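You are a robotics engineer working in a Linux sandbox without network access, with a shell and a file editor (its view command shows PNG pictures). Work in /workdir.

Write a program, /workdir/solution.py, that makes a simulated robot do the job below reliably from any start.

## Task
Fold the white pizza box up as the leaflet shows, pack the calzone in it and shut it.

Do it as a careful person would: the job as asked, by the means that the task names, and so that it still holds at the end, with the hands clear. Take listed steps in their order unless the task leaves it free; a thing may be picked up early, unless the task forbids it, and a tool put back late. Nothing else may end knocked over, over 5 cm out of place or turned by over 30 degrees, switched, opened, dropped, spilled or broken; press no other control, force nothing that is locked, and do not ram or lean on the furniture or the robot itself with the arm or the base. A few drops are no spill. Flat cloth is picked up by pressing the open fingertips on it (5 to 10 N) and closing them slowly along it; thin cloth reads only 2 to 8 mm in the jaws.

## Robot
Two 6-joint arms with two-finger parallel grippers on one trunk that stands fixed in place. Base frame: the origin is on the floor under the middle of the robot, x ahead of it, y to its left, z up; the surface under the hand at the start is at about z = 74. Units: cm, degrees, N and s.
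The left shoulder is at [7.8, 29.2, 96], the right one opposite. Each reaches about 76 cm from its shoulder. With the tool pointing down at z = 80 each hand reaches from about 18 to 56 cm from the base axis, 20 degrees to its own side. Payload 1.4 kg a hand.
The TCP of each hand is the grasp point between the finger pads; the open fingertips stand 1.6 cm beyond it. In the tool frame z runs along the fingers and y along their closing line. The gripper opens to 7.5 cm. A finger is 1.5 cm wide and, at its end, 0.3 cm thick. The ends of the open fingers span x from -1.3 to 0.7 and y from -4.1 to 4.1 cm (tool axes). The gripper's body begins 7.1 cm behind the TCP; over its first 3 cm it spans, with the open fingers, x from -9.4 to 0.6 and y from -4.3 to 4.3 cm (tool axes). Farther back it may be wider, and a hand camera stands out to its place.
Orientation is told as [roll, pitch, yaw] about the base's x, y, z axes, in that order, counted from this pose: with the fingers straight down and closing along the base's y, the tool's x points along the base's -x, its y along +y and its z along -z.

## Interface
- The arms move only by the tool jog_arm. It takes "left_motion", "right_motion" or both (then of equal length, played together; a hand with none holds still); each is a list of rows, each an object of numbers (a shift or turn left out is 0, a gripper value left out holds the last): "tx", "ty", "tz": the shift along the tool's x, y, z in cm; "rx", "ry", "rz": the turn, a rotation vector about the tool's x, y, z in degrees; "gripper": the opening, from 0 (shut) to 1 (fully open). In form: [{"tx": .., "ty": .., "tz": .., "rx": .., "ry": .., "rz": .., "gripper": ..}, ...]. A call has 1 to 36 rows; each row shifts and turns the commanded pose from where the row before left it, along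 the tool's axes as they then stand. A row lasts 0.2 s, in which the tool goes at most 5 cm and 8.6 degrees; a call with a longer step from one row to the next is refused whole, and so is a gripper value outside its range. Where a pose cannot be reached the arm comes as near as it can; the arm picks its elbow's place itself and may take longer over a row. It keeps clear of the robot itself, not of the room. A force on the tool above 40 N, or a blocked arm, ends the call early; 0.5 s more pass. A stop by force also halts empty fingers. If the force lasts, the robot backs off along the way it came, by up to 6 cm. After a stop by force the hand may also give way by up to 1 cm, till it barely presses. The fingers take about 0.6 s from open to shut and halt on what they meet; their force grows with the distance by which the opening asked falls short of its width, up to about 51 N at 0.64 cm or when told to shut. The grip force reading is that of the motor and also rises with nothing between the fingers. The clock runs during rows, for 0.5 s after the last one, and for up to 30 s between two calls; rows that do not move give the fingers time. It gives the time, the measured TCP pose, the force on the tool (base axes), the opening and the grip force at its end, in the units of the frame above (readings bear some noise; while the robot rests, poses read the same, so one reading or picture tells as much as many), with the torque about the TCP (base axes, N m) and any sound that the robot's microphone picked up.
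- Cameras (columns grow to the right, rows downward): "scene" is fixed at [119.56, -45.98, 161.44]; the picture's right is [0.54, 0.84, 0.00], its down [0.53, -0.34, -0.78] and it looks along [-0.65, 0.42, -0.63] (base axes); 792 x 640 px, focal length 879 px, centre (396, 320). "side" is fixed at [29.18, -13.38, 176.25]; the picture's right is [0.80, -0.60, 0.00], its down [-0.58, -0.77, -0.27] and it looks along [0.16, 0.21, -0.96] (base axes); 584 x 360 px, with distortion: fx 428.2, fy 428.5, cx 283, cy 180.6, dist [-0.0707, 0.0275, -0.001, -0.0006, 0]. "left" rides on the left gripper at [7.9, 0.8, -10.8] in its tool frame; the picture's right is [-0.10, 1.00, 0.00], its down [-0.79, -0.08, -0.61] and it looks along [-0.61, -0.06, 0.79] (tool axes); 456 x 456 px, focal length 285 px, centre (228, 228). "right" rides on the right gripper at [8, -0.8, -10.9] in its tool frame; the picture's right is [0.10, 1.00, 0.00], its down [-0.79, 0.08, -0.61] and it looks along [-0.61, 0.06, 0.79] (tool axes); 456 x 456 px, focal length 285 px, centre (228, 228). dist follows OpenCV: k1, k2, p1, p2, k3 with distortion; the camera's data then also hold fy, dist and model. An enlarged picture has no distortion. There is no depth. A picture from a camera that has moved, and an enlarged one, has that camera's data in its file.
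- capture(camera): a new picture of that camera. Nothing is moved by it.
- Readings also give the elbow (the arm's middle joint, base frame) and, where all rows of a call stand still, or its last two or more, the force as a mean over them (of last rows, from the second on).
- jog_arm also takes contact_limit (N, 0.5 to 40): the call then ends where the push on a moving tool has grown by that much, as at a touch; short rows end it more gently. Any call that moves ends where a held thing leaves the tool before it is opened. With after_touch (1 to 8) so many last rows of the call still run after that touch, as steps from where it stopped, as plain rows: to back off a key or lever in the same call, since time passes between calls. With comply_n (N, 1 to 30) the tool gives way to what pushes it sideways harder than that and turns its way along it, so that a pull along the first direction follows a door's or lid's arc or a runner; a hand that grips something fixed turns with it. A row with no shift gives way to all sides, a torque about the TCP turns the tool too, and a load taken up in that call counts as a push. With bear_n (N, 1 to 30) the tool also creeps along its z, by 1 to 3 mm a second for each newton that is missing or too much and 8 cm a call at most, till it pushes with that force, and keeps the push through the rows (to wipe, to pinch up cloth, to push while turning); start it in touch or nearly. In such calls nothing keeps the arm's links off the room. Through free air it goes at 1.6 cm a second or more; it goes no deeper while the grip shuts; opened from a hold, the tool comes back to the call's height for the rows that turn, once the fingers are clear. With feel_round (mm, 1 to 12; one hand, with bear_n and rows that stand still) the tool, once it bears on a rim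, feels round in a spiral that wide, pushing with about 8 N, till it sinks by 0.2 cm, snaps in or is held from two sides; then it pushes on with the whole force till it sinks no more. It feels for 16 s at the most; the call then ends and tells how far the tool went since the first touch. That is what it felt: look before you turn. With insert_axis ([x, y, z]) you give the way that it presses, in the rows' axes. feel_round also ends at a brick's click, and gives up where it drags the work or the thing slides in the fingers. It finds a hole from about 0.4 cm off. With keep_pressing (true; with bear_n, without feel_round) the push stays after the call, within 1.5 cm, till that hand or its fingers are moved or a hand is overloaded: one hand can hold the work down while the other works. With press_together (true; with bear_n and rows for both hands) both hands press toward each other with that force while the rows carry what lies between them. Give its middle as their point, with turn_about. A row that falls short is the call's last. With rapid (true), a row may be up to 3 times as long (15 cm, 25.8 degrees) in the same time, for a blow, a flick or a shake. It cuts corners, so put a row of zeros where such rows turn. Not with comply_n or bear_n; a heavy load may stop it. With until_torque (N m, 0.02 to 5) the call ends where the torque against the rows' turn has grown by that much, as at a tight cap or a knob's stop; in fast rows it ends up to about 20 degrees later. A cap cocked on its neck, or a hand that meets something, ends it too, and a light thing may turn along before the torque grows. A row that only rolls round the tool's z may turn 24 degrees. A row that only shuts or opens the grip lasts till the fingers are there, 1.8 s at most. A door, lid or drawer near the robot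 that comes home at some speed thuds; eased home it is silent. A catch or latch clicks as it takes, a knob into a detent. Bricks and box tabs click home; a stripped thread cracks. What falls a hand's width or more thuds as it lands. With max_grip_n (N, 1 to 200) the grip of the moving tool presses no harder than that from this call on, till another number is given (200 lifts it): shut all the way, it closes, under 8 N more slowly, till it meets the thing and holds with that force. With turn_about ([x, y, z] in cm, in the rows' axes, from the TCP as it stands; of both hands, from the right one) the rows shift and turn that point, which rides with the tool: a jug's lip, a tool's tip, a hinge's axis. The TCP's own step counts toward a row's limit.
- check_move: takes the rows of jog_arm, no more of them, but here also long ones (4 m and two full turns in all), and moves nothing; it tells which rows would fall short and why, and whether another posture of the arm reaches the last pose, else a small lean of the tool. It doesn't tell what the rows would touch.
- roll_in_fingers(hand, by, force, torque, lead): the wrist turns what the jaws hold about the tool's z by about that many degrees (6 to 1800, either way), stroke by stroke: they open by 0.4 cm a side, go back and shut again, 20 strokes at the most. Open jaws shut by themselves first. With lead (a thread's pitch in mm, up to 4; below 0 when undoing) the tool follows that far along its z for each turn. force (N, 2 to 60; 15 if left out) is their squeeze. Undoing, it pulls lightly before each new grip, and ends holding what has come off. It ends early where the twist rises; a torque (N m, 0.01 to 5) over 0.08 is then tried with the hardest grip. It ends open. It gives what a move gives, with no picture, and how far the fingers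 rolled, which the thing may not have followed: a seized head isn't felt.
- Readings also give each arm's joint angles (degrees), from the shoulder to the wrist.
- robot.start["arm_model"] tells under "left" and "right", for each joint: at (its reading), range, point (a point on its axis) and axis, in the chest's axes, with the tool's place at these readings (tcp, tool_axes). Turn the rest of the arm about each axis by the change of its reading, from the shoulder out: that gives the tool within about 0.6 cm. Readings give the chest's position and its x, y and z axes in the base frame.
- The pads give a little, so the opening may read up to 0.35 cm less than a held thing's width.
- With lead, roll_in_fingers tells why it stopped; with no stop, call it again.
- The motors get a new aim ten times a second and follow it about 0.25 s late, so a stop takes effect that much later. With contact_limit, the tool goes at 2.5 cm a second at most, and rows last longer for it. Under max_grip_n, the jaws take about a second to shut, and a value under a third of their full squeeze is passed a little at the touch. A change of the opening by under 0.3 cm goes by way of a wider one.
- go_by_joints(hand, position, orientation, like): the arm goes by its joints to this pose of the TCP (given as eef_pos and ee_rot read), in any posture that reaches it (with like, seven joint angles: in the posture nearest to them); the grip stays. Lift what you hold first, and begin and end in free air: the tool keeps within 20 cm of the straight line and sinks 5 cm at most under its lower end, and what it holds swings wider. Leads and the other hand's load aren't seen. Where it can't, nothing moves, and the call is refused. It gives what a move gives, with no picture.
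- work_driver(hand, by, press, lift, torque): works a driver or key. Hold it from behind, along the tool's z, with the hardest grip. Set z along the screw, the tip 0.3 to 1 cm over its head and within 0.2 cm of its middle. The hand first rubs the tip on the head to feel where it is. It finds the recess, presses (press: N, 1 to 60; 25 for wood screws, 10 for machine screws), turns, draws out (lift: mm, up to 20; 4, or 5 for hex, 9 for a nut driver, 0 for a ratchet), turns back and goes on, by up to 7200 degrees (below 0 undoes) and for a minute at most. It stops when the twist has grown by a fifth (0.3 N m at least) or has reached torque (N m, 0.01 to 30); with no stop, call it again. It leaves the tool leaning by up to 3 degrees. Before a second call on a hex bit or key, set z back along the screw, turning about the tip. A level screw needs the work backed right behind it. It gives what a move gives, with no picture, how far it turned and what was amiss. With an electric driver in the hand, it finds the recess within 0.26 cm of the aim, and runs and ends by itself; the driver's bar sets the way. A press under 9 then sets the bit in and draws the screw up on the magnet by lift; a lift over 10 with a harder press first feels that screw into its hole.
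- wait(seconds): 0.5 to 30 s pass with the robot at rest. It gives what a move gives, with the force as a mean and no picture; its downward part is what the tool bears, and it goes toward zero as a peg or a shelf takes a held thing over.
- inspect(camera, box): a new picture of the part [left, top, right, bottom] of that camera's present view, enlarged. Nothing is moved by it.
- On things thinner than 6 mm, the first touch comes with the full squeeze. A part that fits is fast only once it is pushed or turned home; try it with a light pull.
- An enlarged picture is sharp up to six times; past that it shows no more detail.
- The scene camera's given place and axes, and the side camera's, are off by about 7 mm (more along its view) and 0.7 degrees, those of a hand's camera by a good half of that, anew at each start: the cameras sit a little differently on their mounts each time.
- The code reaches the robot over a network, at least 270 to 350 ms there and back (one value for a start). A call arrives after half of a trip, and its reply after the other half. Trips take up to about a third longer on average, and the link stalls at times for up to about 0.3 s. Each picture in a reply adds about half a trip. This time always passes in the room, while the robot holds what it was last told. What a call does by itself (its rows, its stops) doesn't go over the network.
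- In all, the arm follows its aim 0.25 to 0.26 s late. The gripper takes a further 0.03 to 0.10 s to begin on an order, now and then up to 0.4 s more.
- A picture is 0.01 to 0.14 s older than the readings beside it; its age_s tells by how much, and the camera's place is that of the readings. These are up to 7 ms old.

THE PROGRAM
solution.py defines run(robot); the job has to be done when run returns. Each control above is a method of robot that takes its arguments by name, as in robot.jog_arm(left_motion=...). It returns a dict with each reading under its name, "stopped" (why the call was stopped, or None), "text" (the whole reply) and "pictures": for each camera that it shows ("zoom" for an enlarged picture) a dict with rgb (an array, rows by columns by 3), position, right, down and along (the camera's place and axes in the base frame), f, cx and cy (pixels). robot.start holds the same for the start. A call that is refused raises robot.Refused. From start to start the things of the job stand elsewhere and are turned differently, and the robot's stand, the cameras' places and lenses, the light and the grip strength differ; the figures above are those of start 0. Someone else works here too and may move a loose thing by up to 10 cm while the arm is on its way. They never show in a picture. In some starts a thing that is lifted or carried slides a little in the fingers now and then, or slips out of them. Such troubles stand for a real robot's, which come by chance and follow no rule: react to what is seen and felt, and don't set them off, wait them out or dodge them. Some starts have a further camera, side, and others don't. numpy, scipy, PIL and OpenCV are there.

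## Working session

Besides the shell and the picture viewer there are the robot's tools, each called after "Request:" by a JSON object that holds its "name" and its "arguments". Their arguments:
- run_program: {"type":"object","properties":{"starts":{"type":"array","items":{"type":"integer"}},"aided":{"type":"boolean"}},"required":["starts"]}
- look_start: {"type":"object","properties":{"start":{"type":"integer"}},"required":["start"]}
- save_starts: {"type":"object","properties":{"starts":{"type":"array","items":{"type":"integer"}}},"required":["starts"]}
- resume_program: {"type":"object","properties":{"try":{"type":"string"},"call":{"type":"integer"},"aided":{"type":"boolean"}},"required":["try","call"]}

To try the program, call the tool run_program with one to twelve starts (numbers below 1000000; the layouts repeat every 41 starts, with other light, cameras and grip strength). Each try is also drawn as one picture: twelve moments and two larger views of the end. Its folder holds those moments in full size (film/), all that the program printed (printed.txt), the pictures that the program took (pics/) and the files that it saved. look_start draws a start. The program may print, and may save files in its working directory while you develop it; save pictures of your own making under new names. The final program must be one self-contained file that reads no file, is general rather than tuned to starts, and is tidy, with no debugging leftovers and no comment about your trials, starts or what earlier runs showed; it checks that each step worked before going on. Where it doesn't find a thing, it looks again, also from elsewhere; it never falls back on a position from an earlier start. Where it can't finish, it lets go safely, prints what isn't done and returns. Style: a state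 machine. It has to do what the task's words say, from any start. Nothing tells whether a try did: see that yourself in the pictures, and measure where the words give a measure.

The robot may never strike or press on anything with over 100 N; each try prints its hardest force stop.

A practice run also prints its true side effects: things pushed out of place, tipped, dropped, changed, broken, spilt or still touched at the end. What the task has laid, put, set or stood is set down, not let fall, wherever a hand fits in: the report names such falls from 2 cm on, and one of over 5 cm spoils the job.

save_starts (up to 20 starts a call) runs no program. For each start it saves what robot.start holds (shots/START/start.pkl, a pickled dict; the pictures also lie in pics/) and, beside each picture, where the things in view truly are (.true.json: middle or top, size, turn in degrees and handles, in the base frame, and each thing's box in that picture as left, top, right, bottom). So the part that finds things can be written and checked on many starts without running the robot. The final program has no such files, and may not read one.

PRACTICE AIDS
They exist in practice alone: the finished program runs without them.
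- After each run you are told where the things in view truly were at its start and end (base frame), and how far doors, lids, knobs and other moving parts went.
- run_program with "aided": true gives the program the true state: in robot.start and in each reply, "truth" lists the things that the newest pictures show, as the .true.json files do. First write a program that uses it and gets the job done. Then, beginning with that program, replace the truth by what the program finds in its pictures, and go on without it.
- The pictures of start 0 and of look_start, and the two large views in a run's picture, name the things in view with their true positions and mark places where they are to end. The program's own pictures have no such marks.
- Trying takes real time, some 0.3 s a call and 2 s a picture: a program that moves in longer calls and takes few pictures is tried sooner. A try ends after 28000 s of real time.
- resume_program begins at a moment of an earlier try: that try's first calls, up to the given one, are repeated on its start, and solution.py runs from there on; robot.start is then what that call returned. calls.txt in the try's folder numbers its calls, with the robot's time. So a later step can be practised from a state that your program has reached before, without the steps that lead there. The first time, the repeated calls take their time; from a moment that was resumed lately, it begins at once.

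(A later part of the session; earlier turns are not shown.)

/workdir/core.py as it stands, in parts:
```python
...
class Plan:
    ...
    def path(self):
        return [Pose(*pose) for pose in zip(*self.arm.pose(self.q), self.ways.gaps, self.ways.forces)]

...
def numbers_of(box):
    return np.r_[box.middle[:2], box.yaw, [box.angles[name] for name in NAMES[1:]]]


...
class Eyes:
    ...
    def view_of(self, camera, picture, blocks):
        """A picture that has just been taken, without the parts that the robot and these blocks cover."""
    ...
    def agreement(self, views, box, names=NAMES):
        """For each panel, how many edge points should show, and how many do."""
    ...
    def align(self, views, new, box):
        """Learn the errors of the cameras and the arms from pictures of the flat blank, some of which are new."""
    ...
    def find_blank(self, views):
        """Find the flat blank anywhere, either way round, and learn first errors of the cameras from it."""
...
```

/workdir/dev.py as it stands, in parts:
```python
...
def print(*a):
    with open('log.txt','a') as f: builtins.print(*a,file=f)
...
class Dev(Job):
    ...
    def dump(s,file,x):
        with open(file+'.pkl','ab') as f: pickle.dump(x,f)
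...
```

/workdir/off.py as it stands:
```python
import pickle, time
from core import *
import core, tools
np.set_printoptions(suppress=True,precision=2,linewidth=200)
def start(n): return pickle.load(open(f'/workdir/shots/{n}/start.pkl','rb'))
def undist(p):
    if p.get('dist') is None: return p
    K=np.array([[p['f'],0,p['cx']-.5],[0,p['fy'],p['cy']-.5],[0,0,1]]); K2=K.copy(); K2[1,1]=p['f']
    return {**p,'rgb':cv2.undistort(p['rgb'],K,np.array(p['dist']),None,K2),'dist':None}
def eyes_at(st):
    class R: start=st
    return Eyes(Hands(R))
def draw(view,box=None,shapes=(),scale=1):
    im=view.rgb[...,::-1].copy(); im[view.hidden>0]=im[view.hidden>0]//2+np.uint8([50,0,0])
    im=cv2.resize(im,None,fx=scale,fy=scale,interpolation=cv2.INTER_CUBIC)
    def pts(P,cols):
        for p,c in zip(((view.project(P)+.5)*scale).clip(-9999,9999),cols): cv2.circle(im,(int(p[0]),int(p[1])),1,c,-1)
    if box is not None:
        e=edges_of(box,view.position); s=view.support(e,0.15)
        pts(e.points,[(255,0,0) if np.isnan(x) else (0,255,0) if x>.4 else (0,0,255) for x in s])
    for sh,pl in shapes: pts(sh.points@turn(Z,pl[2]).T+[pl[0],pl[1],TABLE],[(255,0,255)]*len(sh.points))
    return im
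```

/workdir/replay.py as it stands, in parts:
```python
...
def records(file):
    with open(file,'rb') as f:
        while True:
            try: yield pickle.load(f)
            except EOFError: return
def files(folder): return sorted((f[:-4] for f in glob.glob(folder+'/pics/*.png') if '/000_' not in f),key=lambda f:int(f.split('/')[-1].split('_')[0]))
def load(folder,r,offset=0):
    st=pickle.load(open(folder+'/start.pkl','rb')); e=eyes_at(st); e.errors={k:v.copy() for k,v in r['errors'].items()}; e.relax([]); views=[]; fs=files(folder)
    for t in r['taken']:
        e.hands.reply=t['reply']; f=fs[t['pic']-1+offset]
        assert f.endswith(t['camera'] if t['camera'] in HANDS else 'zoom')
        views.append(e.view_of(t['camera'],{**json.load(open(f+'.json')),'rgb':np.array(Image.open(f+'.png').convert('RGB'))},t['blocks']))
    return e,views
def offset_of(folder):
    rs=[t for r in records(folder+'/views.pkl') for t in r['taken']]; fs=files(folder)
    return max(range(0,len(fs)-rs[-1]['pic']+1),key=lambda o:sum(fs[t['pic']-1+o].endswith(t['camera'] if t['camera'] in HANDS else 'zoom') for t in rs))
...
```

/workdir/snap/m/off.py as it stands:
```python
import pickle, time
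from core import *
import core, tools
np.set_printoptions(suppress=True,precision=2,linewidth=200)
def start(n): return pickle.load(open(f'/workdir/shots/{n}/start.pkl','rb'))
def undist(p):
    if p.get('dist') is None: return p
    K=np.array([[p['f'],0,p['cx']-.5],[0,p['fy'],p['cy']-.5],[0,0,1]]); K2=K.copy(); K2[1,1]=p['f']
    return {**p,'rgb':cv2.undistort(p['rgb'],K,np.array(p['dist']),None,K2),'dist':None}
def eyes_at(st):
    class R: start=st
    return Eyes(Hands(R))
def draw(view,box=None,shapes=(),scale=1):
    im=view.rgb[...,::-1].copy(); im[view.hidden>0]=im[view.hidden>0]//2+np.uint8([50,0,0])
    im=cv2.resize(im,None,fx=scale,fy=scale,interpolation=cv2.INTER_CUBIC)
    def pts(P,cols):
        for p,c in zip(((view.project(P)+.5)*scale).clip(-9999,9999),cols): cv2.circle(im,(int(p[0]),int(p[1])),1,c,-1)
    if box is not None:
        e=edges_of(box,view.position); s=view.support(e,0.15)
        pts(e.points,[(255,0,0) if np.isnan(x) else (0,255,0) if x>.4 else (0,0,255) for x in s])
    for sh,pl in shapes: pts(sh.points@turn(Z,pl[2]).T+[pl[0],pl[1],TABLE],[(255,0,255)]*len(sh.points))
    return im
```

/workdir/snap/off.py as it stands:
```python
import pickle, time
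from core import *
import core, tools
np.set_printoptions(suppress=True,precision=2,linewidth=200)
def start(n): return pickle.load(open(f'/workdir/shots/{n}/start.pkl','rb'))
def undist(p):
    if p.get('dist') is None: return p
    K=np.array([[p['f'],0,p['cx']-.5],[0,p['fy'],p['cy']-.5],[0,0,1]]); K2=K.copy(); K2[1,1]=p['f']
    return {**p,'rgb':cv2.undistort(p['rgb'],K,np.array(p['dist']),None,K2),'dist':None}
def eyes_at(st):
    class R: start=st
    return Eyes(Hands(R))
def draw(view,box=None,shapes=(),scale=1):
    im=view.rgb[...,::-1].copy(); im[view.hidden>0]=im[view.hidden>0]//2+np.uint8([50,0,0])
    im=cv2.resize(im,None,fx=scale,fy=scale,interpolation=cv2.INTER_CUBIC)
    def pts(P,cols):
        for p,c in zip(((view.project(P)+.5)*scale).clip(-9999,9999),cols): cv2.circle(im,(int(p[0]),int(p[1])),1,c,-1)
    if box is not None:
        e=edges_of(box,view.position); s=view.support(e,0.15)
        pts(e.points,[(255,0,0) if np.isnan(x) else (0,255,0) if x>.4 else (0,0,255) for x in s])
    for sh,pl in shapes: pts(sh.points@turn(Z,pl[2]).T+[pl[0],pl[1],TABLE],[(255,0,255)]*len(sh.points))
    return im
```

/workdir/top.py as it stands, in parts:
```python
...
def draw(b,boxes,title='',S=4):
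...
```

```bash
cd /workdir && head -30 runs/094_start231/log.txt | cut -c1-220; ls runs/094_start231 runs/094_start231/pics | head -50; cat replay.py; for s in 205 207 209 210 211 213 214 226 230 232 234; do grep -A6 'gauge' runs/094_start$s/log.txt | grep -E 'gauge|scene|side' | cut -c1-100 | tr '\n' ' '; echo; done
```

```text
#0 t0 cpu0 SURVEY
   calibrate box (30.5 16.3 39.1) leaf [ 53.65  37.1  -49.3 ] board [ 56.2  -12.65  -7.5 ] edge None
#8 t7 cpu1 CALIBRATE
   crease_front box (30.4 17.3 42.2) leaf [ 52.3   39.35 -45.91] board [ 57.1   -8.6  -11.25] edge (48, np.float64(11.0))
   gauge [-0.43  1.82  3.66]
    scene (0.0 -0.0 0.0 0.0 0.0 0.0)
    side (0.0 -0.0 -0.0 0.0 0.0 0.0)
    left (-0.3 0.3 0.0 -0.0 -0.1 0.3 3.0 -0.1 1.2 1.5 -2.0 0.4 0.0 0.0 -0.1 0.3 -0.4 0.0)
    right (-0.1 -0.0 0.1 0.4 -0.1 0.3 3.3 -1.0 0.9 -5.7 -0.3 2.4 0.0 0.1 -0.1 -0.3 0.3 -0.0)
#43 t107 cpu11 CREASE_FRONT
   aim 1v r c1.1 z(0.3 0.0 -0.9) d(-0.2 -0.1 -0.0)
   look 4v err(-0.5 -0.3 -3.4) Eiw-15 BAD box(30.1 16.7 39.1) iw=16
#55 t134 cpu12 CREASE_FRONT
   aim 1v err(-0.2 0.3 -0.8) Eiw-15 BAD r c1.3 z(0.2 0.1 -1.0) d(1.0 1.0 -0.0)
   look 6v err(0.1 -0.3 -0.9) Eiw+10 box(30.6 16.8 41.6) iw=27
#72 t178 cpu18 CREASE_FRONT
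#72 t178 cpu18 RAISE_SIDES
   goal (38.6 14.8 41.6) 1s
   slide
   aim 1v Eiw+10 l c0.0 z(0.0 0.0 -1.0) d(-0.2 0.4 0.0)
   look 6v Efw-5 box(35.9 15.8 45.2) 
   aim 1v l c0.4 z(0.1 0.0 -1.0) d(0.1 0.1 -0.0)
   look 4v err(0.0 -1.0 -4.0) Ers-4 BAD box(35.7 14.7 41.1) ls=7
#106 t250 cpu30 RAISE_SIDES
   aim 1v err(0.3 0.0 -0.4) Ers-4 l c0.4 z(0.1 -0.0 -1.0) d(0.9 0.7 0.0)
   look 6v err(-0.1 -0.9 -3.7) Efw-13 Eiw+13 Elfe-7 Ers-4 BAD box(35.4 14.8 41.0) ls=24
#120 t272 cpu35 RAISE_SIDES
   aim 1v err(0.8 -0.4 -0.8) Efw-10 Eiw+14 Elfe-7 BAD l c0.0 z(0.0 0.0 -1.0) d(-0.5 -0.7 -0.0)
   aim 4v err(0.0 -1.0 -3.6) Efw-12 Eiw+13 Elfe-6 BAD r c1.7 z(0.5 0.5 -0.7) d(0.3 -0.0 0.1)
   look 7v err(-0.0 -1.0 -3.7) Eiw-19 Elfe-5 BAD box(35.5 14.7 41.0) ls=25 lfe=0 lbe=0
runs/094_start231:
calls.txt
film
film.png
log.txt
pics
printed.txt
solution.py
start.pkl
state.pkl
trace.txt
views.pkl

runs/094_start231/pics:
000_left.json
000_left.png
000_right.json
000_right.png
000_scene.json
000_scene.png
000_side.json
000_side.png
002_left.json
002_left.png
003_right.json
003_right.png
004_zoom.json
004_zoom.png
005_zoom.json
005_zoom.png
008_left.json
008_left.png
009_right.json
009_right.png
012_left.json
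012_left.png
014_left.json
014_left.png
018_left.json
018_left.png
021_left.json
021_left.png
024_left.json
024_left.png
026_left.json
026_left.png
029_left.json
029_left.png
032_left.json
032_left.png
"""Re-run the perception on the views that a run saved."""
from off import *
import json, glob, sys
from PIL import Image
def records(file):
    with open(file,'rb') as f:
        while True:
            try: yield pickle.load(f)
            except EOFError: return
def files(folder): return sorted((f[:-4] for f in glob.glob(folder+'/pics/*.png') if '/000_' not in f),key=lambda f:int(f.split('/')[-1].split('_')[0]))
def load(folder,r,offset=0):
    st=pickle.load(open(folder+'/start.pkl','rb')); e=eyes_at(st); e.errors={k:v.copy() for k,v in r['errors'].items()}; e.relax([]); views=[]; fs=files(folder)
    for t in r['taken']:
        e.hands.reply=t['reply']; f=fs[t['pic']-1+offset]
        assert f.endswith(t['camera'] if t['camera'] in HANDS else 'zoom')
        views.append(e.view_of(t['camera'],{**json.load(open(f+'.json')),'rgb':np.array(Image.open(f+'.png').convert('RGB'))},t['blocks']))
    return e,views
def offset_of(folder):
    rs=[t for r in records(folder+'/views.pkl') for t in r['taken']]; fs=files(folder)
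    return max(range(0,len(fs)-rs[-1]['pic']+1),key=lambda o:sum(fs[t['pic']-1+o].endswith(t['camera'] if t['camera'] in HANDS else 'zoom') for t in rs))
def short(k): return ''.join(w[0] for w in k.split())
def errs(box,r):
    d=numbers_of(box)-r['true']; d[:3]-=r['gauge']; d[2]=wrap(d[2]); e=dict(zip(NAMES[1:],d[3:])); e['inner wall']+=e.pop('wall top')
    return d[:3],e
def line(box,r):
    d,e=errs(box,r); return (f'{d}' if np.abs(d[:2]).max()>.5 or abs(d[2])>1.5 else '')+''.join(f' {short(k)}{v:+.0f}' for k,v in e.items() if abs(v)>4.5)
   gauge [-0.38  0.73  1.64]     scene (-0.4 -1.0 0.7 1.1 0.8 -0.0)     side (0.5 -0.0 0.0 -0.0 0.3 0.0) 
   gauge [-0.45  1.18  1.9 ]     scene (-0.3 -0.8 2.0 1.7 0.1 -0.2)     side (0.1 0.3 0.3 -0.2 0.2 0.0) 
   gauge [-0.22  0.46  0.61]     scene (0.4 0.0 0.2 -0.1 0.3 0.4)     side (0.0 0.4 0.7 -0.5 -0.0 -0.3) 
   gauge [-0.07 -0.11 -0.38]     scene (-0.1 -0.1 -0.5 1.0 -0.5 0.2)     side (-0.3 0.1 0.1 -0.2 -0.4 -0.5) 
   gauge [-0.81 -0.15 -0.67]     scene (0.1 -0.6 -0.1 0.1 -0.8 -0.0)     side (-0.2 0.5 -0.3 -0.1 -0.7 0.4) 
   gauge [ 0.03 -0.02 -0.02]     scene (0.4 0.2 0.5 0.7 -0.2 0.3)     side (0.3 0.3 0.2 0.1 -0.5 0.3) 
   gauge [-0.59  1.12  1.55]     scene (0.2 0.1 1.2 -1.6 0.6 0.7)     side (0.3 0.1 0.0 -0.1 0.2 -0.2) 
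   gauge [0.08 0.19 0.21]     scene (0.1 0.2 -0.3 -0.2 -0.0 0.0)     side (-0.0 0.0 0.1 0.5 -0.4 0.2) 
   gauge [ 1.04 -0.44 -0.9 ]     scene (0.1 0.8 -1.2 -0.2 -1.2 0.1)     side (-0.4 -0.0 -0.7 0.8 -0.7 0.7) 
   gauge [ 0.36 -0.76 -1.47]     scene (-0.1 0.7 -1.0 -0.3 -1.0 0.1)     side (0.1 -0.1 -0.1 0.1 0.0 0.0) 
   gauge [ 0.67 -0.18 -0.45]     scene (0.1 0.2 -1.2 1.1 -1.0 0.9)     side (0.1 -0.0 -0.2 0.0 0.1 -0.2) 
```

```bash
cd /workdir && cat src/h_see.py
```

```text
# ---------------------------------------------------------------- pictures

NAMES = list(PANELS)
PARENTS = np.array([NAMES.index(panel.parent or 'base') for panel in PANELS.values()])
OUTS = np.array([panel.out for panel in PANELS.values()])
CARRIES = np.array([[other in carried_by(name) for name in NAMES[1:]] for other in NAMES])
CORNERS = np.array(list(itertools.product((-1, 1), repeat=3)))
RING = level(np.arange(0, 360, 45))
# Points on a thing's outline and the directions that lead out of it there, in its own frame.
Shape = namedtuple('Shape', 'points outs')
# Edges of the box as a camera has them: panel, place, direction along and across, and how much each counts.
Edges = namedtuple('Edges', 'panels points along across weights')


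def dot(a, b):
    return (a * b).sum(-1)


def rim_of(corners, spacing):
    """Points round a flat outline."""
    corners = np.asarray(corners, float)
    points, outs = [], []
    normal = unit(np.cross(corners, np.roll(corners, -1, 0)).sum(0))
    for a, b in zip(corners, np.roll(corners, -1, 0)):
        count = int(np.linalg.norm(b - a) / spacing)
        points += [a + (b - a) * (k + 0.5) / count for k in range(count)]
        outs += [unit(np.cross(b - a, normal))] * count
    return Shape(np.array(points), np.array(outs))


def fences():
    """For each panel, lines (a, b, c) with a u + b v + c < 0 all over it."""
    lines = np.tile([0, 0, -1.0], (len(PANELS), 8, 1))
    for fence, panel in zip(lines, PANELS.values()):
        hull = cv2.convexHull(np.float32(panel.outline[:, :2]))[:, 0]
        outs = unit(np.roll(hull, -1, 0) - hull)[:, ::-1] * [1, -1]
        fence[:len(hull)] = np.c_[outs, -dot(outs, hull)]
    return lines


FENCES = fences()


def within(points):
    """Whether points[panel, k] of the flat blank lie on that panel."""
    return (points[..., :2] @ inverse(FENCES[..., :2]) + FENCES[:, None, :, 2]).max(-1) < 0


def blank_edges():
    """Points along the cut edges and the creases: their panels, places and ways out, and which lie on a crease."""
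    parts = []
    for k, panel in enumerate(PANELS.values()):
        points, outs = rim_of(panel.outline, 0.7)
        beyond = within(np.tile(points + outs * 0.3, (len(PANELS), 1, 1)))
        kept = ~beyond[PARENTS == k].any(0)
        parts.append((np.full(kept.sum(), k), points[kept], outs[kept], beyond[PARENTS[k]][kept]))
    return [np.concatenate(part) for part in zip(*parts)]


EDGE_PANELS, EDGE_POINTS, EDGE_OUTS, ON_CREASE = blank_edges()


def frames_of(box):
    return [np.array(part) for part in zip(*map(box.frame, NAMES))]


def edges_of(box, eye, names=NAMES):
    """The edges of some panels at which the picture from this place should turn from white to something darker."""
    axes, shifts = frames_of(box)
    chosen = np.isin(EDGE_PANELS, [NAMES.index(name) for name in names])
    k, crease = EDGE_PANELS[chosen], ON_CREASE[chosen]
    points, out, normal = shifts[k] + apply(axes[k], EDGE_POINTS[chosen]), apply(axes[k], EDGE_OUTS[chosen]), axes[k, :, 2]
    sight, along = unit(eye - points), np.cross(normal, out)
    across = np.cross(along, sight)
    weights = np.linalg.norm(across, axis=-1)
    across = unit(across) * np.sign(dot(across, out))[:, None]
    face = normal * np.sign(dot(normal, sight))[:, None]
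    points = points + np.where(crease[:, None], across, face) * CARD / 2
    local_eye, local = ((place - shifts[:, None]) @ axes for place in (eye, points + across * 0.25))
    share = local_eye[..., 2] / (local_eye[..., 2] - local[..., 2] + 1e-9)
    hit = within(local_eye + (local - local_eye) * share[..., None]) & (share > 0)
    ahead = (1 - share) * np.linalg.norm(eye - points, axis=-1) > 0.5
    hit[k, np.arange(len(k))] = False
    hidden, on_card = (hit & ahead).any(0), (hit & ~ahead).any(0)
    ridge = dot(apply(axes[PARENTS[k]], OUTS[k]), across) > 0.15
    strip = ~crease & (dot(out, sight) > 0.25)
    near = ~hidden & np.where(crease, ridge & ~on_card, strip | ~on_card) & (strip | (dot(face, sight) > 0.15))
    far = ~hidden & strip & on_card & (dot(out, sight) > 0.6)
    return Edges(*(np.concatenate([a[near], b[far]]) for a, b in (
        (k, k), (points, points - face * CARD), (along, along), (across, -across), (weights, weights))))


class View:
    """A picture, and where its camera stood."""

    def __init__(self, camera, picture, read=None):
        self.camera, self.read, self.rgb = camera, read, picture['rgb']
        self.f, self.centre = picture['f'], np.array([picture['cx'], picture['cy']]) - 0.5
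        self.given = np.array(picture['position'], float), np.array([picture[k] for k in ('right', 'down', 'along')]).T
        self.position, self.axes = self.given
        self.hidden = np.zeros(self.rgb.shape[:2], np.uint8)
        self.slack, self.matches, self.pivot, self.twists = np.zeros(6), None, None, None

    def project(self, points):
        local = (points - self.position) @ self.axes
        return local[..., :2] / np.maximum(local[..., 2:], 0.01) * self.f + self.centre

    def hide(self, points):
        """Leave out the part of the picture that these points span."""
        points = points[(points - self.position) @ self.axes[:, 2] > 1.5]
        if len(points) > 2:
            cv2.fillConvexPoly(self.hidden, cv2.convexHull(np.int32(self.project(points).clip(-9999, 9999))), 1)

    def hide_balls(self, middles, radii):
        sights = unit(middles - self.position)
        rings = RING @ inverse(tool(sights, self.axes[:, 1]))
        self.hide((middles[:, None] + rings * radii[:, None, None] * 1.1).reshape(-1, 3))

    def hide_blocks(self, blocks):
        for block in blocks:
            corners = block.middle + (CORNERS * (block.half + 0.5)) @ block.axes.T
            self.hide(np.linspace(corners[:, None], corners, 12).reshape(-1, 3))

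    def without(self, outlines, blocks=()):
        """The same view, with more of it left out."""
        view = copy(self)
        view.hidden = self.hidden.copy()
        view.hide_blocks(blocks)
        for outline in outlines:
            view.hide(outline)
        return view

    def channel(self, weights=None, blur=0.7):
        """The blue in the picture, or a mix of its colours' logarithms; nan where it is hidden."""
        rgb = np.float32(self.rgb)
        image = cv2.GaussianBlur(rgb[..., 2] if weights is None else np.log(rgb + 6) @ np.float32(weights), (0, 0), blur)
        image[self.hidden > 0] = np.nan
        return image

    @cached_property
    def blue(self):
        return self.channel()

    @staticmethod
    def sample(image, pixels):
        flat = np.float32(pixels).reshape(-1, 2).clip(-9, 9999)
        maps = np.resize(flat, (len(flat) // 1024 + 1, 1024, 2))
        values = cv2.remap(image, maps, None, cv2.INTER_LINEAR, borderMode=cv2.BORDER_CONSTANT, borderValue=np.nan)
        return values.ravel()[:len(flat)].reshape(pixels.shape[:-1])

    def drops(self, edges, reach):
        """By what share the picture darkens across edges, pixel by pixel up to reach cm off them, and how far off."""
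        pixel = np.linalg.norm(edges.points - self.position, axis=-1) / self.f
        here = self.project(edges.points)
        way = self.project(edges.points + edges.across * pixel[:, None]) - here
        stretch = np.linalg.norm(way, axis=-1) + 1e-9
        count = int(np.clip(reach / np.median(np.r_[pixel / stretch, 1]), 1, 60)) + 1
        steps = np.arange(-count - 1.5, count + 2)
        blue = self.sample(self.blue, here[:, None] + (way / stretch[:, None])[:, None] * steps[:, None])
        drops = (blue[:, :-3] - blue[:, 3:]) / (np.maximum(blue[:, :-3], blue[:, 1:-2]) + 8)
        return drops, (pixel / stretch)[:, None] * (steps[:-3] + 1.5), blue[:, :-3] - blue[:, 3:]

    def support(self, edges, reach):
        """For each edge point, from 0 to 1, how clearly the picture has it; nan where it can't be seen."""
        drops, offsets, _ = self.drops(edges, reach)
        clear = np.clip((np.nan_to_num(drops) - 0.08) / 0.17, 0, 1) * np.exp(-0.5 * (offsets / (reach + np.abs(offsets).max(1, keepdims=True) * 0.2)) ** 2)
        return np.where(np.isnan(drops[:, drops.shape[1] // 2]), np.nan, clear.max(1, initial=0))

    def match(self, box, reach, names=NAMES):
        """Find the box's edges near where they should be, each as a plane through the camera."""
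        edges = edges_of(box, self.position, names)
        drops, offsets, steps = self.drops(edges, reach)
        seen = ~np.isnan(drops[:, drops.shape[1] // 2])
        drops, steps = np.nan_to_num(drops), np.nan_to_num(steps)
        peaks = (steps[:, 1:-1] >= steps[:, :-2]) & (steps[:, 1:-1] >= steps[:, 2:])
        merit = np.minimum(drops[:, 1:-1], 0.35) * peaks * np.exp(-0.5 * (offsets[:, 1:-1] / reach) ** 2)
        rows, best = np.arange(len(drops)), merit.argmax(1) + 1
        before, at, after = (steps[rows, best + k] for k in (-1, 0, 1))
        offset = offsets[rows, best] + (offsets[:, 1] - offsets[:, 0]) * np.clip(
            0.5 * (before - after) / np.minimum(before - 2 * at + after, -1e-6), -0.5, 0.5)
        found = seen & (merit.max(1) > 0.07) & (drops[rows, best] > 0.14) & (before > 0) & (after > 0)
        planes = unit(np.cross(edges.along, edges.points + edges.across * offset[:, None] - self.position))
        axes, shifts = frames_of(box)
        flat = apply(inverse(axes[edges.panels]), edges.points - shifts[edges.panels])
        self.matches = edges.panels[found], flat[found], planes[found] @ self.axes, edges.weights[found]


WHITE, DARK, ORANGE = (-1, 0, 1), (-0.8, 0, 0), (0.8, 0, -0.6)


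def hunt(views, images, shape, middle, spans, finest=0.5, closest=0.6):
    """The place (x, y, yaw) near middle at which the images are highest inside a shape and lowest round it."""
    radius = np.linalg.norm(shape.points[:, :2], axis=1).max()
    step = np.array([3.6, 3.6, min(np.degrees(3.6 / radius) * 1.5, 15)])
    counts = np.ceil(np.divide(spans, step)).astype(int)
    places = middle + np.stack(np.meshgrid(*(np.arange(-n, n + 1) for n in counts)), -1).reshape(-1, 3) * step
    around = np.array(list(itertools.product(*((-1, 0, 1) if span else (0,) for span in spans))))
    while True:
        apart = max(step[0] * 0.8, closest)
        scores = np.concatenate([contrast(views, images, shape, places[k:k + 1000], apart)
                                 for k in range(0, len(places), 1000)])
        order = np.argsort(-scores)
        if step[0] <= finest:
            return places[order[0]], scores[order[0]]
        step /= 2
        places = np.unique((places[order[:int(20 * step[0]) + 2], None] + around * step).reshape(-1, 3).round(3), axis=0)


def contrast(views, images, shape, places, apart):
    """From 0 to 1, how well a shape at each of these places stands out in the images that show it."""
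    pairs = shape.points + shape.outs * np.array([-apart, apart])[:, None, None]
    points = np.float32(pairs @ inverse(turn(Z, places[:, 2]))[:, None] + (places * [1, 1, 0] + Z * TABLE)[:, None, None])
    total, count = 0, 0
    for view, image in zip(views, images):
        inner, outer = np.moveaxis(view.sample(image, view.project(points)), 1, 0)
        total = total + np.nan_to_num(np.clip((inner - outer) / 0.35, -1, 1))
        count = count + np.isfinite(inner - outer)
    return (total / (count + 0.3)).mean(-1)


def shape_of(box, names=NAMES):
    """The edges of some panels as they show from far above."""
    box = Box((0, 0), 0, box.angles)
    edges = edges_of(box, Z * 500, names)
    return Shape(edges.points[::4] - Z * TABLE, edges.across[::4])


BOARD_SHAPE = rim_of(np.array([(10, -6, 0), (10, 6, 0), (-10, 6, 0), (-10, -6, 0)]) + Z * BOARD, 1.5)
LEAFLET_SHAPE = rim_of([(-21, -9.65, 0), (21, -9.65, 0), (21, 3.85, 26.5), (-21, 3.85, 26.5)], 3)
CALZONE_SHAPE = rim_of(level(np.arange(0, 360, 20)) * [6.2, 2.75, 0] + Z * 2.4, 0.9)
```

```bash
cd /workdir && cat off.py && cat > t40.py <<'E'
from replay import *
import sys
folder=sys.argv[1]
rs=list(records(folder+'/views.pkl'))
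off=offset_of(folder)
st=pickle.load(open(folder+'/start.pkl','rb')); e=eyes_at(st)
fs=files(folder)
def mk(t):
    e.hands.reply=t['reply']; f=fs[t['pic']-1+off]
    return e.view_of(t['camera'],{**json.load(open(f+'.json')),'rgb':np.array(Image.open(f+'.png').convert('RGB'))},t['blocks'])
views=[mk(t) for t in rs[0]['taken']]
box=e.find_blank(views)
def rep(box):
    print(numbers_of(box)[:3]-rs[0]['true'][:3],' '.join(f"{v.camera[:2]}{e.agreement([v],box)[1].sum():.0f}/{e.agreement([v],box)[0].sum():.0f}" for v in views), e.errors.get('scene'),e.errors.get('side'))
rep(box)
for t in rs[1]['taken']:
    views.append(mk(t)); box=e.align(views,views[-1:],box); rep(box)
E
python3 t40.py runs/094_start231
```

```text
import pickle, time
from core import *
import core, tools
np.set_printoptions(suppress=True,precision=2,linewidth=200)
def start(n): return pickle.load(open(f'/workdir/shots/{n}/start.pkl','rb'))
def undist(p):
    if p.get('dist') is None: return p
    K=np.array([[p['f'],0,p['cx']-.5],[0,p['fy'],p['cy']-.5],[0,0,1]]); K2=K.copy(); K2[1,1]=p['f']
    return {**p,'rgb':cv2.undistort(p['rgb'],K,np.array(p['dist']),None,K2),'dist':None}
def eyes_at(st):
    class R: start=st
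    return Eyes(Hands(R))
def draw(view,box=None,shapes=(),scale=1):
    im=view.rgb[...,::-1].copy(); im[view.hidden>0]=im[view.hidden>0]//2+np.uint8([50,0,0])
    im=cv2.resize(im,None,fx=scale,fy=scale,interpolation=cv2.INTER_CUBIC)
    def pts(P,cols):
        for p,c in zip(((view.project(P)+.5)*scale).clip(-9999,9999),cols): cv2.circle(im,(int(p[0]),int(p[1])),1,c,-1)
    if box is not None:
        e=edges_of(box,view.position); s=view.support(e,0.15)
        pts(e.points,[(255,0,0) if np.isnan(x) else (0,255,0) if x>.4 else (0,0,255) for x in s])
    for sh,pl in shapes: pts(sh.points@turn(Z,pl[2]).T+[pl[0],pl[1],TABLE],[(255,0,255)]*len(sh.points))
    return im
[-0.33  0.85  0.53] le113/117 ri44/45 sc129/135 si155/188 le102/108 ri81/117 [ 0.31 -0.08  0.6  -0.18  0.33  0.47] [ 0.15 -0.06  0.3   0.04  0.16 -0.09]
[-1.09  0.51  0.56] le113/117 ri43/44 sc130/135 si155/187 le103/109 ri59/112 le59/63 [ 0.31 -0.02  0.74 -0.65  0.06  0.45] [ 0.06  0.12  0.39 -0.21  0.1  -0.18]
[-1.06  0.51  0.55] le113/117 ri43/44 sc130/135 si155/188 le103/109 ri59/112 le59/63 le88/88 [ 0.32 -0.01  0.73 -0.62  0.05  0.43] [ 0.06  0.11  0.4  -0.19  0.11 -0.16]
[-1.04  0.45  0.56] le113/117 ri43/44 sc130/135 si155/188 le104/109 ri59/112 le59/63 le88/88 le32/34 [ 0.32 -0.    0.74 -0.59  0.01  0.41] [ 0.05  0.11  0.41 -0.18  0.09 -0.16]
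[-1.15  0.43  0.62] le113/117 ri43/44 sc130/135 si155/188 le104/109 ri58/112 le60/62 le87/88 le35/37 le103/104 [ 0.33  0.02  0.79 -0.58 -0.01  0.39] [ 0.07  0.13  0.45 -0.21  0.1  -0.18]
[-1.19  0.42  0.63] le113/117 ri43/44 sc130/135 si155/187 le104/109 ri58/112 le60/62 le87/88 le35/37 le102/104 le84/95 [ 0.33  0.01  0.81 -0.6  -0.01  0.4 ] [ 0.06  0.14  0.46 -0.23  0.1  -0.19]
[-1.18  0.39  0.62] le113/117 ri43/44 sc130/135 si155/188 le103/109 ri58/112 le60/62 le87/88 le35/37 le102/104 le84/95 le118/124 [ 0.32  0.02  0.8  -0.59 -0.02  0.4 ] [ 0.06  0.14  0.46 -0.22  0.09 -0.18]
[-1.15  0.39  0.62] le113/117 ri43/44 sc130/135 si155/188 le103/109 ri58/112 le60/62 le87/88 le35/37 le102/104 le84/95 le118/124 le71/71 [ 0.33  0.03  0.8  -0.57 -0.03  0.37] [ 0.06  0.13  0.46 -0.2   0.08 -0.17]
[-1.14  0.5   0.58] le111/115 ri43/44 sc129/134 si155/188 le104/109 ri58/112 le59/62 le87/88 le34/36 le102/104 le84/94 le118/124 le71/72 le91/95 [ 0.36  0.08  0.77 -0.56 -0.    0.3 ] [ 0.08  0.13  0.43 -0.19  0.09 -0.16]
[-1.07  0.6   0.74] le111/115 ri42/44 sc129/134 si155/188 le104/109 ri62/112 le60/62 le87/88 le34/36 le102/104 le84/94 le118/124 le71/72 le91/95 ri42/72 [ 0.36  0.06  0.86 -0.35  0.15  0.32] [ 0.16  0.1   0.51 -0.16  0.14 -0.17]
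[-1.02  0.62  0.86] le112/116 ri40/43 sc130/135 si153/186 le104/109 ri68/113 le60/62 le87/88 le34/36 le102/104 le84/94 le118/124 le71/72 le91/95 ri44/71 ri101/101 [ 0.35  0.04  0.93 -0.22  0.24  0.34] [ 0.2   0.07  0.56 -0.15  0.16 -0.18]
[-0.97  0.7   0.97] le112/116 ri40/43 sc130/135 si153/186 le104/109 ri72/115 le60/62 le87/88 le33/35 le102/104 le84/95 le118/124 le71/72 le91/95 ri47/69 ri103/103 ri87/87 [ 0.35  0.02  0.98 -0.09  0.35  0.36] [ 0.25  0.05  0.59 -0.14  0.18 -0.19]
[-0.91  0.82  1.19] le112/116 ri39/43 sc130/134 si151/186 le104/109 ri75/114 le60/62 le88/88 le33/35 le102/104 le84/94 le118/124 le71/72 le92/96 ri46/68 ri103/103 ri86/87 ri68/78 [0.35 0.   1.09 0.15 0.51 0.39] [ 0.32  0.02  0.6  -0.12  0.16 -0.18]
[-0.89  0.84  1.25] le112/116 ri38/43 sc130/134 si151/186 le104/109 ri78/114 le60/62 le88/88 le33/35 le102/104 le84/95 le119/125 le71/72 le91/95 ri51/69 ri101/102 ri86/87 ri61/77 ri81/88 [0.34 0.01 1.12 0.21 0.54 0.39] [ 0.34  0.01  0.6  -0.12  0.16 -0.18]
[-0.68  1.18  2.1 ] le112/116 ri41/44 sc122/135 si136/185 le104/109 ri100/117 le60/62 le88/88 le33/35 le102/104 le84/94 le118/124 le71/72 le91/95 ri56/69 ri101/102 ri86/87 ri62/77 ri82/88 ri98/100 [ 0.43 -0.23  1.19  0.47  0.59  0.49] [ 0.49 -0.06  0.56 -0.05  0.16 -0.12]
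[-0.45  1.69  3.35] le111/115 ri43/44 sc93/136 si99/179 le104/109 ri106/117 le60/62 le87/88 le33/35 le102/104 le84/94 le119/125 le71/72 le91/95 ri57/66 ri101/101 ri86/87 ri75/79 ri85/87 ri100/100 ri88/89 [ 0.71 -0.66  0.81 -0.14 -0.09  0.5 ] [ 0.37 -0.06  0.05 -0.06  0.24 -0.1 ]
[-0.43  1.76  3.53] le112/116 ri43/45 sc88/136 si93/178 le104/109 ri108/118 le59/62 le87/88 le34/36 le102/103 le84/94 le119/125 le71/72 le91/95 ri57/67 ri101/101 ri86/87 ri75/79 ri85/88 ri100/100 ri88/89 ri97/98 [ 0.66 -0.51  0.76 -0.25 -0.02  0.44] [ 0.3  -0.04 -0.11  0.01  0.24 -0.  ]
```

```bash
cd /workdir && cat >> t40.py <<'E'
print('true',rs[0]['true'],rs[1]['true'],numbers_of(box))
ims=[cv2.resize(draw(v,box),(520,420)) for v in (views[2],views[3],views[5],views[14])]
cv2.imwrite('/tmp/m.png',np.vstack([np.hstack(ims[:2]),np.hstack(ims[2:])]))
for k in range(3):
    box=e.align(views,views,box); rep(box); print(numbers_of(box)); print(e.errors['left'],e.errors['right'],sep='\n')
E
python3 t40.py runs/094_start231 | tail -16
```

```text
[-0.68  1.18  2.1 ] le112/116 ri41/44 sc122/135 si136/185 le104/109 ri100/117 le60/62 le88/88 le33/35 le102/104 le84/94 le118/124 le71/72 le91/95 ri56/69 ri101/102 ri86/87 ri62/77 ri82/88 ri98/100 [ 0.43 -0.23  1.19  0.47  0.59  0.49] [ 0.49 -0.06  0.56 -0.05  0.16 -0.12]
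[-0.45  1.69  3.35] le111/115 ri43/44 sc93/136 si99/179 le104/109 ri106/117 le60/62 le87/88 le33/35 le102/104 le84/94 le119/125 le71/72 le91/95 ri57/66 ri101/101 ri86/87 ri75/79 ri85/87 ri100/100 ri88/89 [ 0.71 -0.66  0.81 -0.14 -0.09  0.5 ] [ 0.37 -0.06  0.05 -0.06  0.24 -0.1 ]
[-0.43  1.76  3.53] le112/116 ri43/45 sc88/136 si93/178 le104/109 ri108/118 le59/62 le87/88 le34/36 le102/103 le84/94 le119/125 le71/72 le91/95 ri57/67 ri101/101 ri86/87 ri75/79 ri85/88 ri100/100 ri88/89 ri97/98 [ 0.66 -0.51  0.76 -0.25 -0.02  0.44] [ 0.3  -0.04 -0.11  0.01  0.24 -0.  ]
true [30.8  15.5  38.56 -0.   -0.    0.   -0.    0.    0.    0.    0.   -0.    0.    0.    0.   -0.    0.  ] [30.8  15.5  38.56 -0.   -0.   -0.   -0.    0.    0.    0.    0.   -0.    0.    0.    0.   -0.    0.  ] [30.37 17.26 42.1  -0.29 -0.18 -0.15  0.11  0.05 -0.02  0.06  0.02  0.13  0.04 -0.29  0.01 -0.03  0.05]
[-0.44  1.71  3.43] le111/115 ri43/45 sc87/136 si96/179 le104/109 ri107/117 le59/62 le87/88 le34/36 le102/103 le83/94 le119/125 le71/72 le91/95 ri58/67 ri101/101 ri86/87 ri75/79 ri86/88 ri100/100 ri88/89 ri98/98 [ 0.66 -0.54  0.64 -0.15  0.06  0.49] [ 0.31 -0.05 -0.01 -0.09  0.24 -0.12]
[30.36 17.21 42.   -0.27 -0.17 -0.15  0.12  0.07 -0.02  0.06  0.01  0.12  0.04 -0.28  0.   -0.05  0.06]
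[-0.26  0.32  0.04 -0.05 -0.09  0.35  2.82 -0.08  1.26  1.54 -1.96  0.43  0.    0.03 -0.12  0.33 -0.42  0.02]
[-0.07  0.01  0.12  0.37 -0.08  0.4   3.31 -1.52  1.05 -5.8  -0.23  2.58  0.    0.11 -0.02 -0.33  0.46 -0.  ]
[-0.44  1.71  3.43] le111/115 ri43/45 sc87/136 si96/179 le104/109 ri107/117 le59/62 le87/88 le34/36 le102/103 le83/94 le119/125 le71/72 le91/95 ri58/67 ri101/101 ri86/87 ri75/79 ri86/88 ri100/100 ri88/89 ri98/98 [ 0.66 -0.54  0.64 -0.15  0.06  0.49] [ 0.31 -0.05 -0.01 -0.09  0.24 -0.12]
[30.36 17.21 42.   -0.27 -0.17 -0.15  0.12  0.07 -0.01  0.06  0.01  0.12  0.04 -0.28  0.01 -0.05  0.06]
[-0.26  0.32  0.04 -0.05 -0.09  0.35  2.82 -0.08  1.25  1.54 -1.96  0.43  0.    0.03 -0.12  0.33 -0.41  0.02]
[-0.07  0.01  0.12  0.37 -0.08  0.4   3.31 -1.52  1.05 -5.8  -0.23  2.58  0.    0.11 -0.02 -0.33  0.46 -0.  ]
[-0.44  1.71  3.43] le111/115 ri43/45 sc87/136 si96/179 le104/109 ri107/117 le59/62 le87/88 le34/36 le102/103 le83/94 le119/125 le71/72 le91/95 ri58/67 ri101/101 ri86/87 ri75/79 ri86/88 ri100/100 ri88/89 ri98/98 [ 0.66 -0.54  0.64 -0.15  0.06  0.49] [ 0.32 -0.05 -0.01 -0.09  0.24 -0.12]
[30.36 17.21 41.99 -0.27 -0.17 -0.15  0.12  0.07 -0.02  0.06  0.01  0.12  0.04 -0.28  0.01 -0.05  0.06]
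[-0.26  0.32  0.04 -0.05 -0.09  0.35  2.81 -0.08  1.26  1.54 -1.96  0.43  0.    0.03 -0.12  0.34 -0.42  0.02]
[-0.07  0.01  0.12  0.37 -0.08  0.39  3.31 -1.52  1.05 -5.8  -0.23  2.58  0.    0.11 -0.02 -0.33  0.46 -0.  ]
```

View /tmp/m.png

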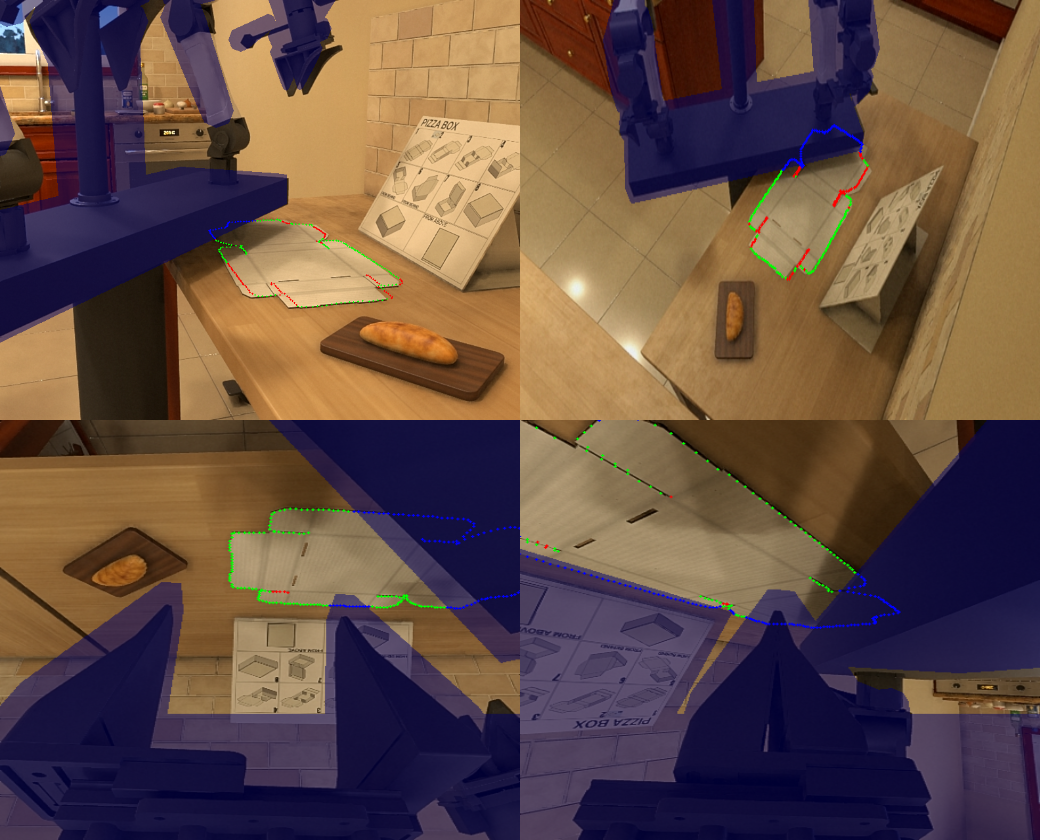

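```bash
cd /workdir && cat src/b_arm.py | sed -n 1,120p; cat > t41.py <<'E'
from replay import *
import sys
def cal_views(folder):
    rs=list(records(folder+'/views.pkl'))
    if len(rs)<2 or rs[0]['kind']!='survey' or rs[1]['kind']!='calibrate': return None
    off=offset_of(folder); st=pickle.load(open(folder+'/start.pkl','rb')); fs=files(folder)
    def pic(t):
        f=fs[t['pic']-1+off]; return t,{**json.load(open(f+'.json')),'rgb':np.array(Image.open(f+'.png').convert('RGB'))}
    return st,[pic(t) for t in rs[0]['taken']],[pic(t) for t in rs[1]['taken']],rs[1]['true']
if __name__=='__main__':
    seen=set(); out={}
    for folder in sorted(glob.glob('runs/09[0-4]_*')+glob.glob('runs/08*'),reverse=True):
        n=folder.split('start')[1]
        if n in seen or not os.path.exists(folder+'/views.pkl'): continue
        try: c=cal_views(folder)
        except Exception as x: print(folder,x); continue
        if c and c[3] is not None: seen.add(n); out[n]=c
    print(list(out)); pickle.dump(out,open('/tmp/cals.pkl','wb'))
E
sed -i 's/^import sys$/import sys,os/' t41.py; python3 t41.py; ls -la /tmp/cals.pkl
```

```text
# ---------------------------------------------------------------- the arms

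JOINTS = [0, 1, 3, 4, 5, 6]
MIDDLE = np.array([0, 0, 0, 0, 90.0, 0])
DOWN = np.diag([-1.0, 1.0, -1.0])
TIP = 1.6
NO_FORCE = np.zeros(3)
JAWS = 7.5
# Spots on the hand, in tool axes from the middle between the fingertips.
FINGERTIPS, HEEL = np.zeros(3), np.array([-9.2, 0, -8.9])
STIFFNESS = np.array([75, 75, 75, 13, 12, 10.0])
# The robot takes an arm for blocked when a joint is about 10 degrees from where it is told to be.
MOST_STRAIN = 7.5
NEAREST_WRIST = 11.0
# Balls (x, y, z, radius) round the hand, in tool axes from the middle between the fingertips.
FINGER = np.array([(-0.2, 0, -0.6, 0.6), (-0.8, 0.2, -2.2, 1.2), (-1.7, 0.5, -4.4, 2.0), (-1.2, 0.8, -7.2, 1.8),
                   (-4.6, 0.8, -7.2, 1.8)])
PALM = np.array([(-1.6, 3.0, -10.3, 2.4), (-1.6, -3.0, -10.3, 2.4), (-7.2, 3.0, -10.3, 2.4), (-7.2, -3.0, -10.3, 2.4),
                 (-4.4, 0, -12.0, 3.6), (-4.4, 0, -17.5, 3.6), (1.5, 0, -14.5, 1.3), (4.8, 0, -14.0, 1.3),
                 (8.6, 0, -13.2, 2.2)])
LINK_RADII = np.array([4.5, 3.8, 4.6, 3.2, 3.2, 3.2, 3.2, 3.6, 4.4, 3.4, 3.4, 3.4, 3.4])
RADII = np.r_[FINGER[:, 3], FINGER[:, 3], PALM[:, 3], LINK_RADII]
FINGER_BALLS = 2 * len(FINGER)


def hand_balls(tip, axes, gap):
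    half = np.asarray(gap, float)[..., None, None] / 2 * Y
    finger = FINGER[:, :3] + half
    return tip[..., None, :] + np.concatenate([finger, finger * [1, -1, 1], PALM[:, :3] + 0 * half], -2) @ inverse(axes)


class Arm:
    """Kinematics of one arm. A pose is the point between the fingertips and the tool's axes."""

    def __init__(self, start, hand):
        self.name, model = hand, start['arm_model'][hand]
        mirror = np.sign(model['axis'][0][2])
        self.signs = np.array([mirror, 1, 1, 1, mirror, mirror])
        at = self.angles(model['at'])
        points = np.array(model['point'])[JOINTS] + start['chest position']
        self.limits = np.sort([self.angles(end) for end in np.transpose(model['range'])], 0).T
        self.foot = points[0] * [1, 1, 0]
        flat = (points - self.foot) @ turn(Z, at[0])
        upper, fore = flat[2] - flat[1], flat[3] - flat[2]
        self.shoulder = flat[1] * [1, 0, 1]
        self.upper, self.fore = np.linalg.norm(upper), np.linalg.norm(fore)
        self.bend = np.degrees(np.arctan2(fore[0], fore[2])) - at[1] - at[2]
        pitch = at[1:4].sum()
        down = np.array([sin(pitch), 0, cos(pitch)])
        self.neck = (flat[4] - flat[3]) @ down
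        wrist = points[3] + self.neck * apply(turn(Z, at[0]), down)
        self.hand = np.array(model['tool_axes']) @ (np.add(model['tcp'], start['chest position']) - wrist) + TIP * Z
        self.offsets, self.sag = np.zeros(6), np.zeros(6)

    def angles(self, reading):
        """Joint readings, counted the same way round on both arms."""
        return MIDDLE + self.signs * (np.array(reading, float)[JOINTS] - MIDDLE)

    def chain(self, q):
        """Points on the six joint axes, the axes, and the pose."""
        q = np.asarray(q, float)
        out, side = level(q[..., 0]), level(q[..., 0] + 90)

        def ray(angle):
            return out * sin(angle)[..., None] + Z * cos(angle)[..., None]

        pitch = q[..., 1:4].sum(-1)
        shoulder = self.foot + out * self.shoulder[0] + Z * self.shoulder[2]
        elbow = shoulder + self.upper * ray(q[..., 1])
        neck = elbow + self.fore * ray(q[..., 1] + q[..., 2] + self.bend)
        wrist = neck + self.neck * ray(pitch)
        axes = turn(Z, q[..., 0]) @ turn(Y, pitch - 180) @ turn(X, 90 - q[..., 4]) @ turn(Z, -q[..., 5]) @ DOWN
        points = np.stack([self.foot + 0 * out, shoulder, elbow, neck, wrist, wrist], -2)
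        lines = np.stack([Z + 0 * out, side, side, side, ray(pitch + 90), axes[..., 2]], -2)
        return points, lines, wrist + apply(axes, self.hand), axes

    def pose(self, q):
        return self.chain(q)[2:]

    def solve(self, tip, axes):
        """Joint angles for poses, and how many degrees they keep from the nearest limit."""
        wrist = tip - apply(axes, self.hand) - self.foot
        q1 = bearing(wrist)
        local = turn(Z, -q1) @ axes @ DOWN
        pitch = 180 + np.degrees(np.arctan2(local[..., 0, 2], local[..., 2, 2]))
        q5 = 90 + np.degrees(np.arcsin(np.clip(local[..., 1, 2], -1, 1)))
        q6 = -np.degrees(np.arctan2(local[..., 1, 0], local[..., 1, 1]))
        out = np.hypot(wrist[..., 0], wrist[..., 1]) - self.shoulder[0] - self.neck * sin(pitch)
        up = wrist[..., 2] - self.shoulder[2] - self.neck * cos(pitch)
        stretch = (out ** 2 + up ** 2 - self.upper ** 2 - self.fore ** 2) / (2 * self.upper * self.fore)
        elbow = np.degrees(np.arccos(np.clip(stretch, -1, 1)))
        q2 = np.degrees(np.arctan2(out, up) - np.arctan2(self.fore * sin(elbow), self.upper + self.fore * cos(elbow)))
        q3 = elbow - self.bend
        q = np.stack(np.broadcast_arrays(q1, q2, q3, pitch - q2 - q3, q5, q6), -1)
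        room = np.minimum(q - self.limits[:, 0], self.limits[:, 1] - q).min(-1)
        room = np.minimum(room, 2 * (np.hypot(wrist[..., 0], wrist[..., 1]) - NEAREST_WRIST))
        return q, np.minimum(room, (elbow - 22) / 2 - 100 * np.maximum(stretch - 1, 0))

    def outreach(self, q):
        """By how much the wrist is farther out from the first joint's axis than it must be."""
        return ((self.chain(q)[0][..., 4, :] - self.foot) * level(q[..., 0])).sum(-1) - NEAREST_WRIST

    def balls(self, q, gap=0.0):
        """Middles of the balls that enclose the arm; their radii are RADII."""
        points, lines, tip, axes = self.chain(q)
        shoulder, elbow, neck, wrist = (points[..., k, :] for k in range(1, 5))
        fore = unit(neck - elbow)
        crook = neck - self.fore * cos(self.bend) * (
            fore * cos(self.bend) - np.cross(lines[..., 2, :], fore) * sin(self.bend))
        links = [wrist - 6.0 * lines[..., 4, :], (neck + wrist) / 2 - 4.0 * lines[..., 4, :]]
        links += [neck + (crook - neck) * share for share in (0, 0.2, 0.4, 0.6, 0.8, 1.0)]
        links += [elbow + (shoulder - elbow) * share for share in (0, 0.2, 0.4, 0.6, 0.8)]
        return np.concatenate([hand_balls(tip, axes, gap), np.stack(links, -2)], -2)

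    def load(self, q):
        """Torque of the arm's own weight on each joint, N m."""
        points, lines, tip, axes = self.chain(q)
        middles = [(points[..., 1, :] + points[..., 2, :]) / 2, (points[..., 2, :] + points[..., 3, :]) / 2,
['234', '232', '231', '230', '226', '214', '213', '211', '210', '209', '207', '205', '233', '229', '225', '223', '220', '187', '185', '184', '182', '181', '180', '179', '175', '173', '165', '164', '147', '145', '142', '136', '135', '130', '129', '128', '127', '125', '124', '123', '134', '94', '63', '46', '42']
-rw-r--r-- 1 agent agent 652508319 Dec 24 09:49 /tmp/cals.pkl
```

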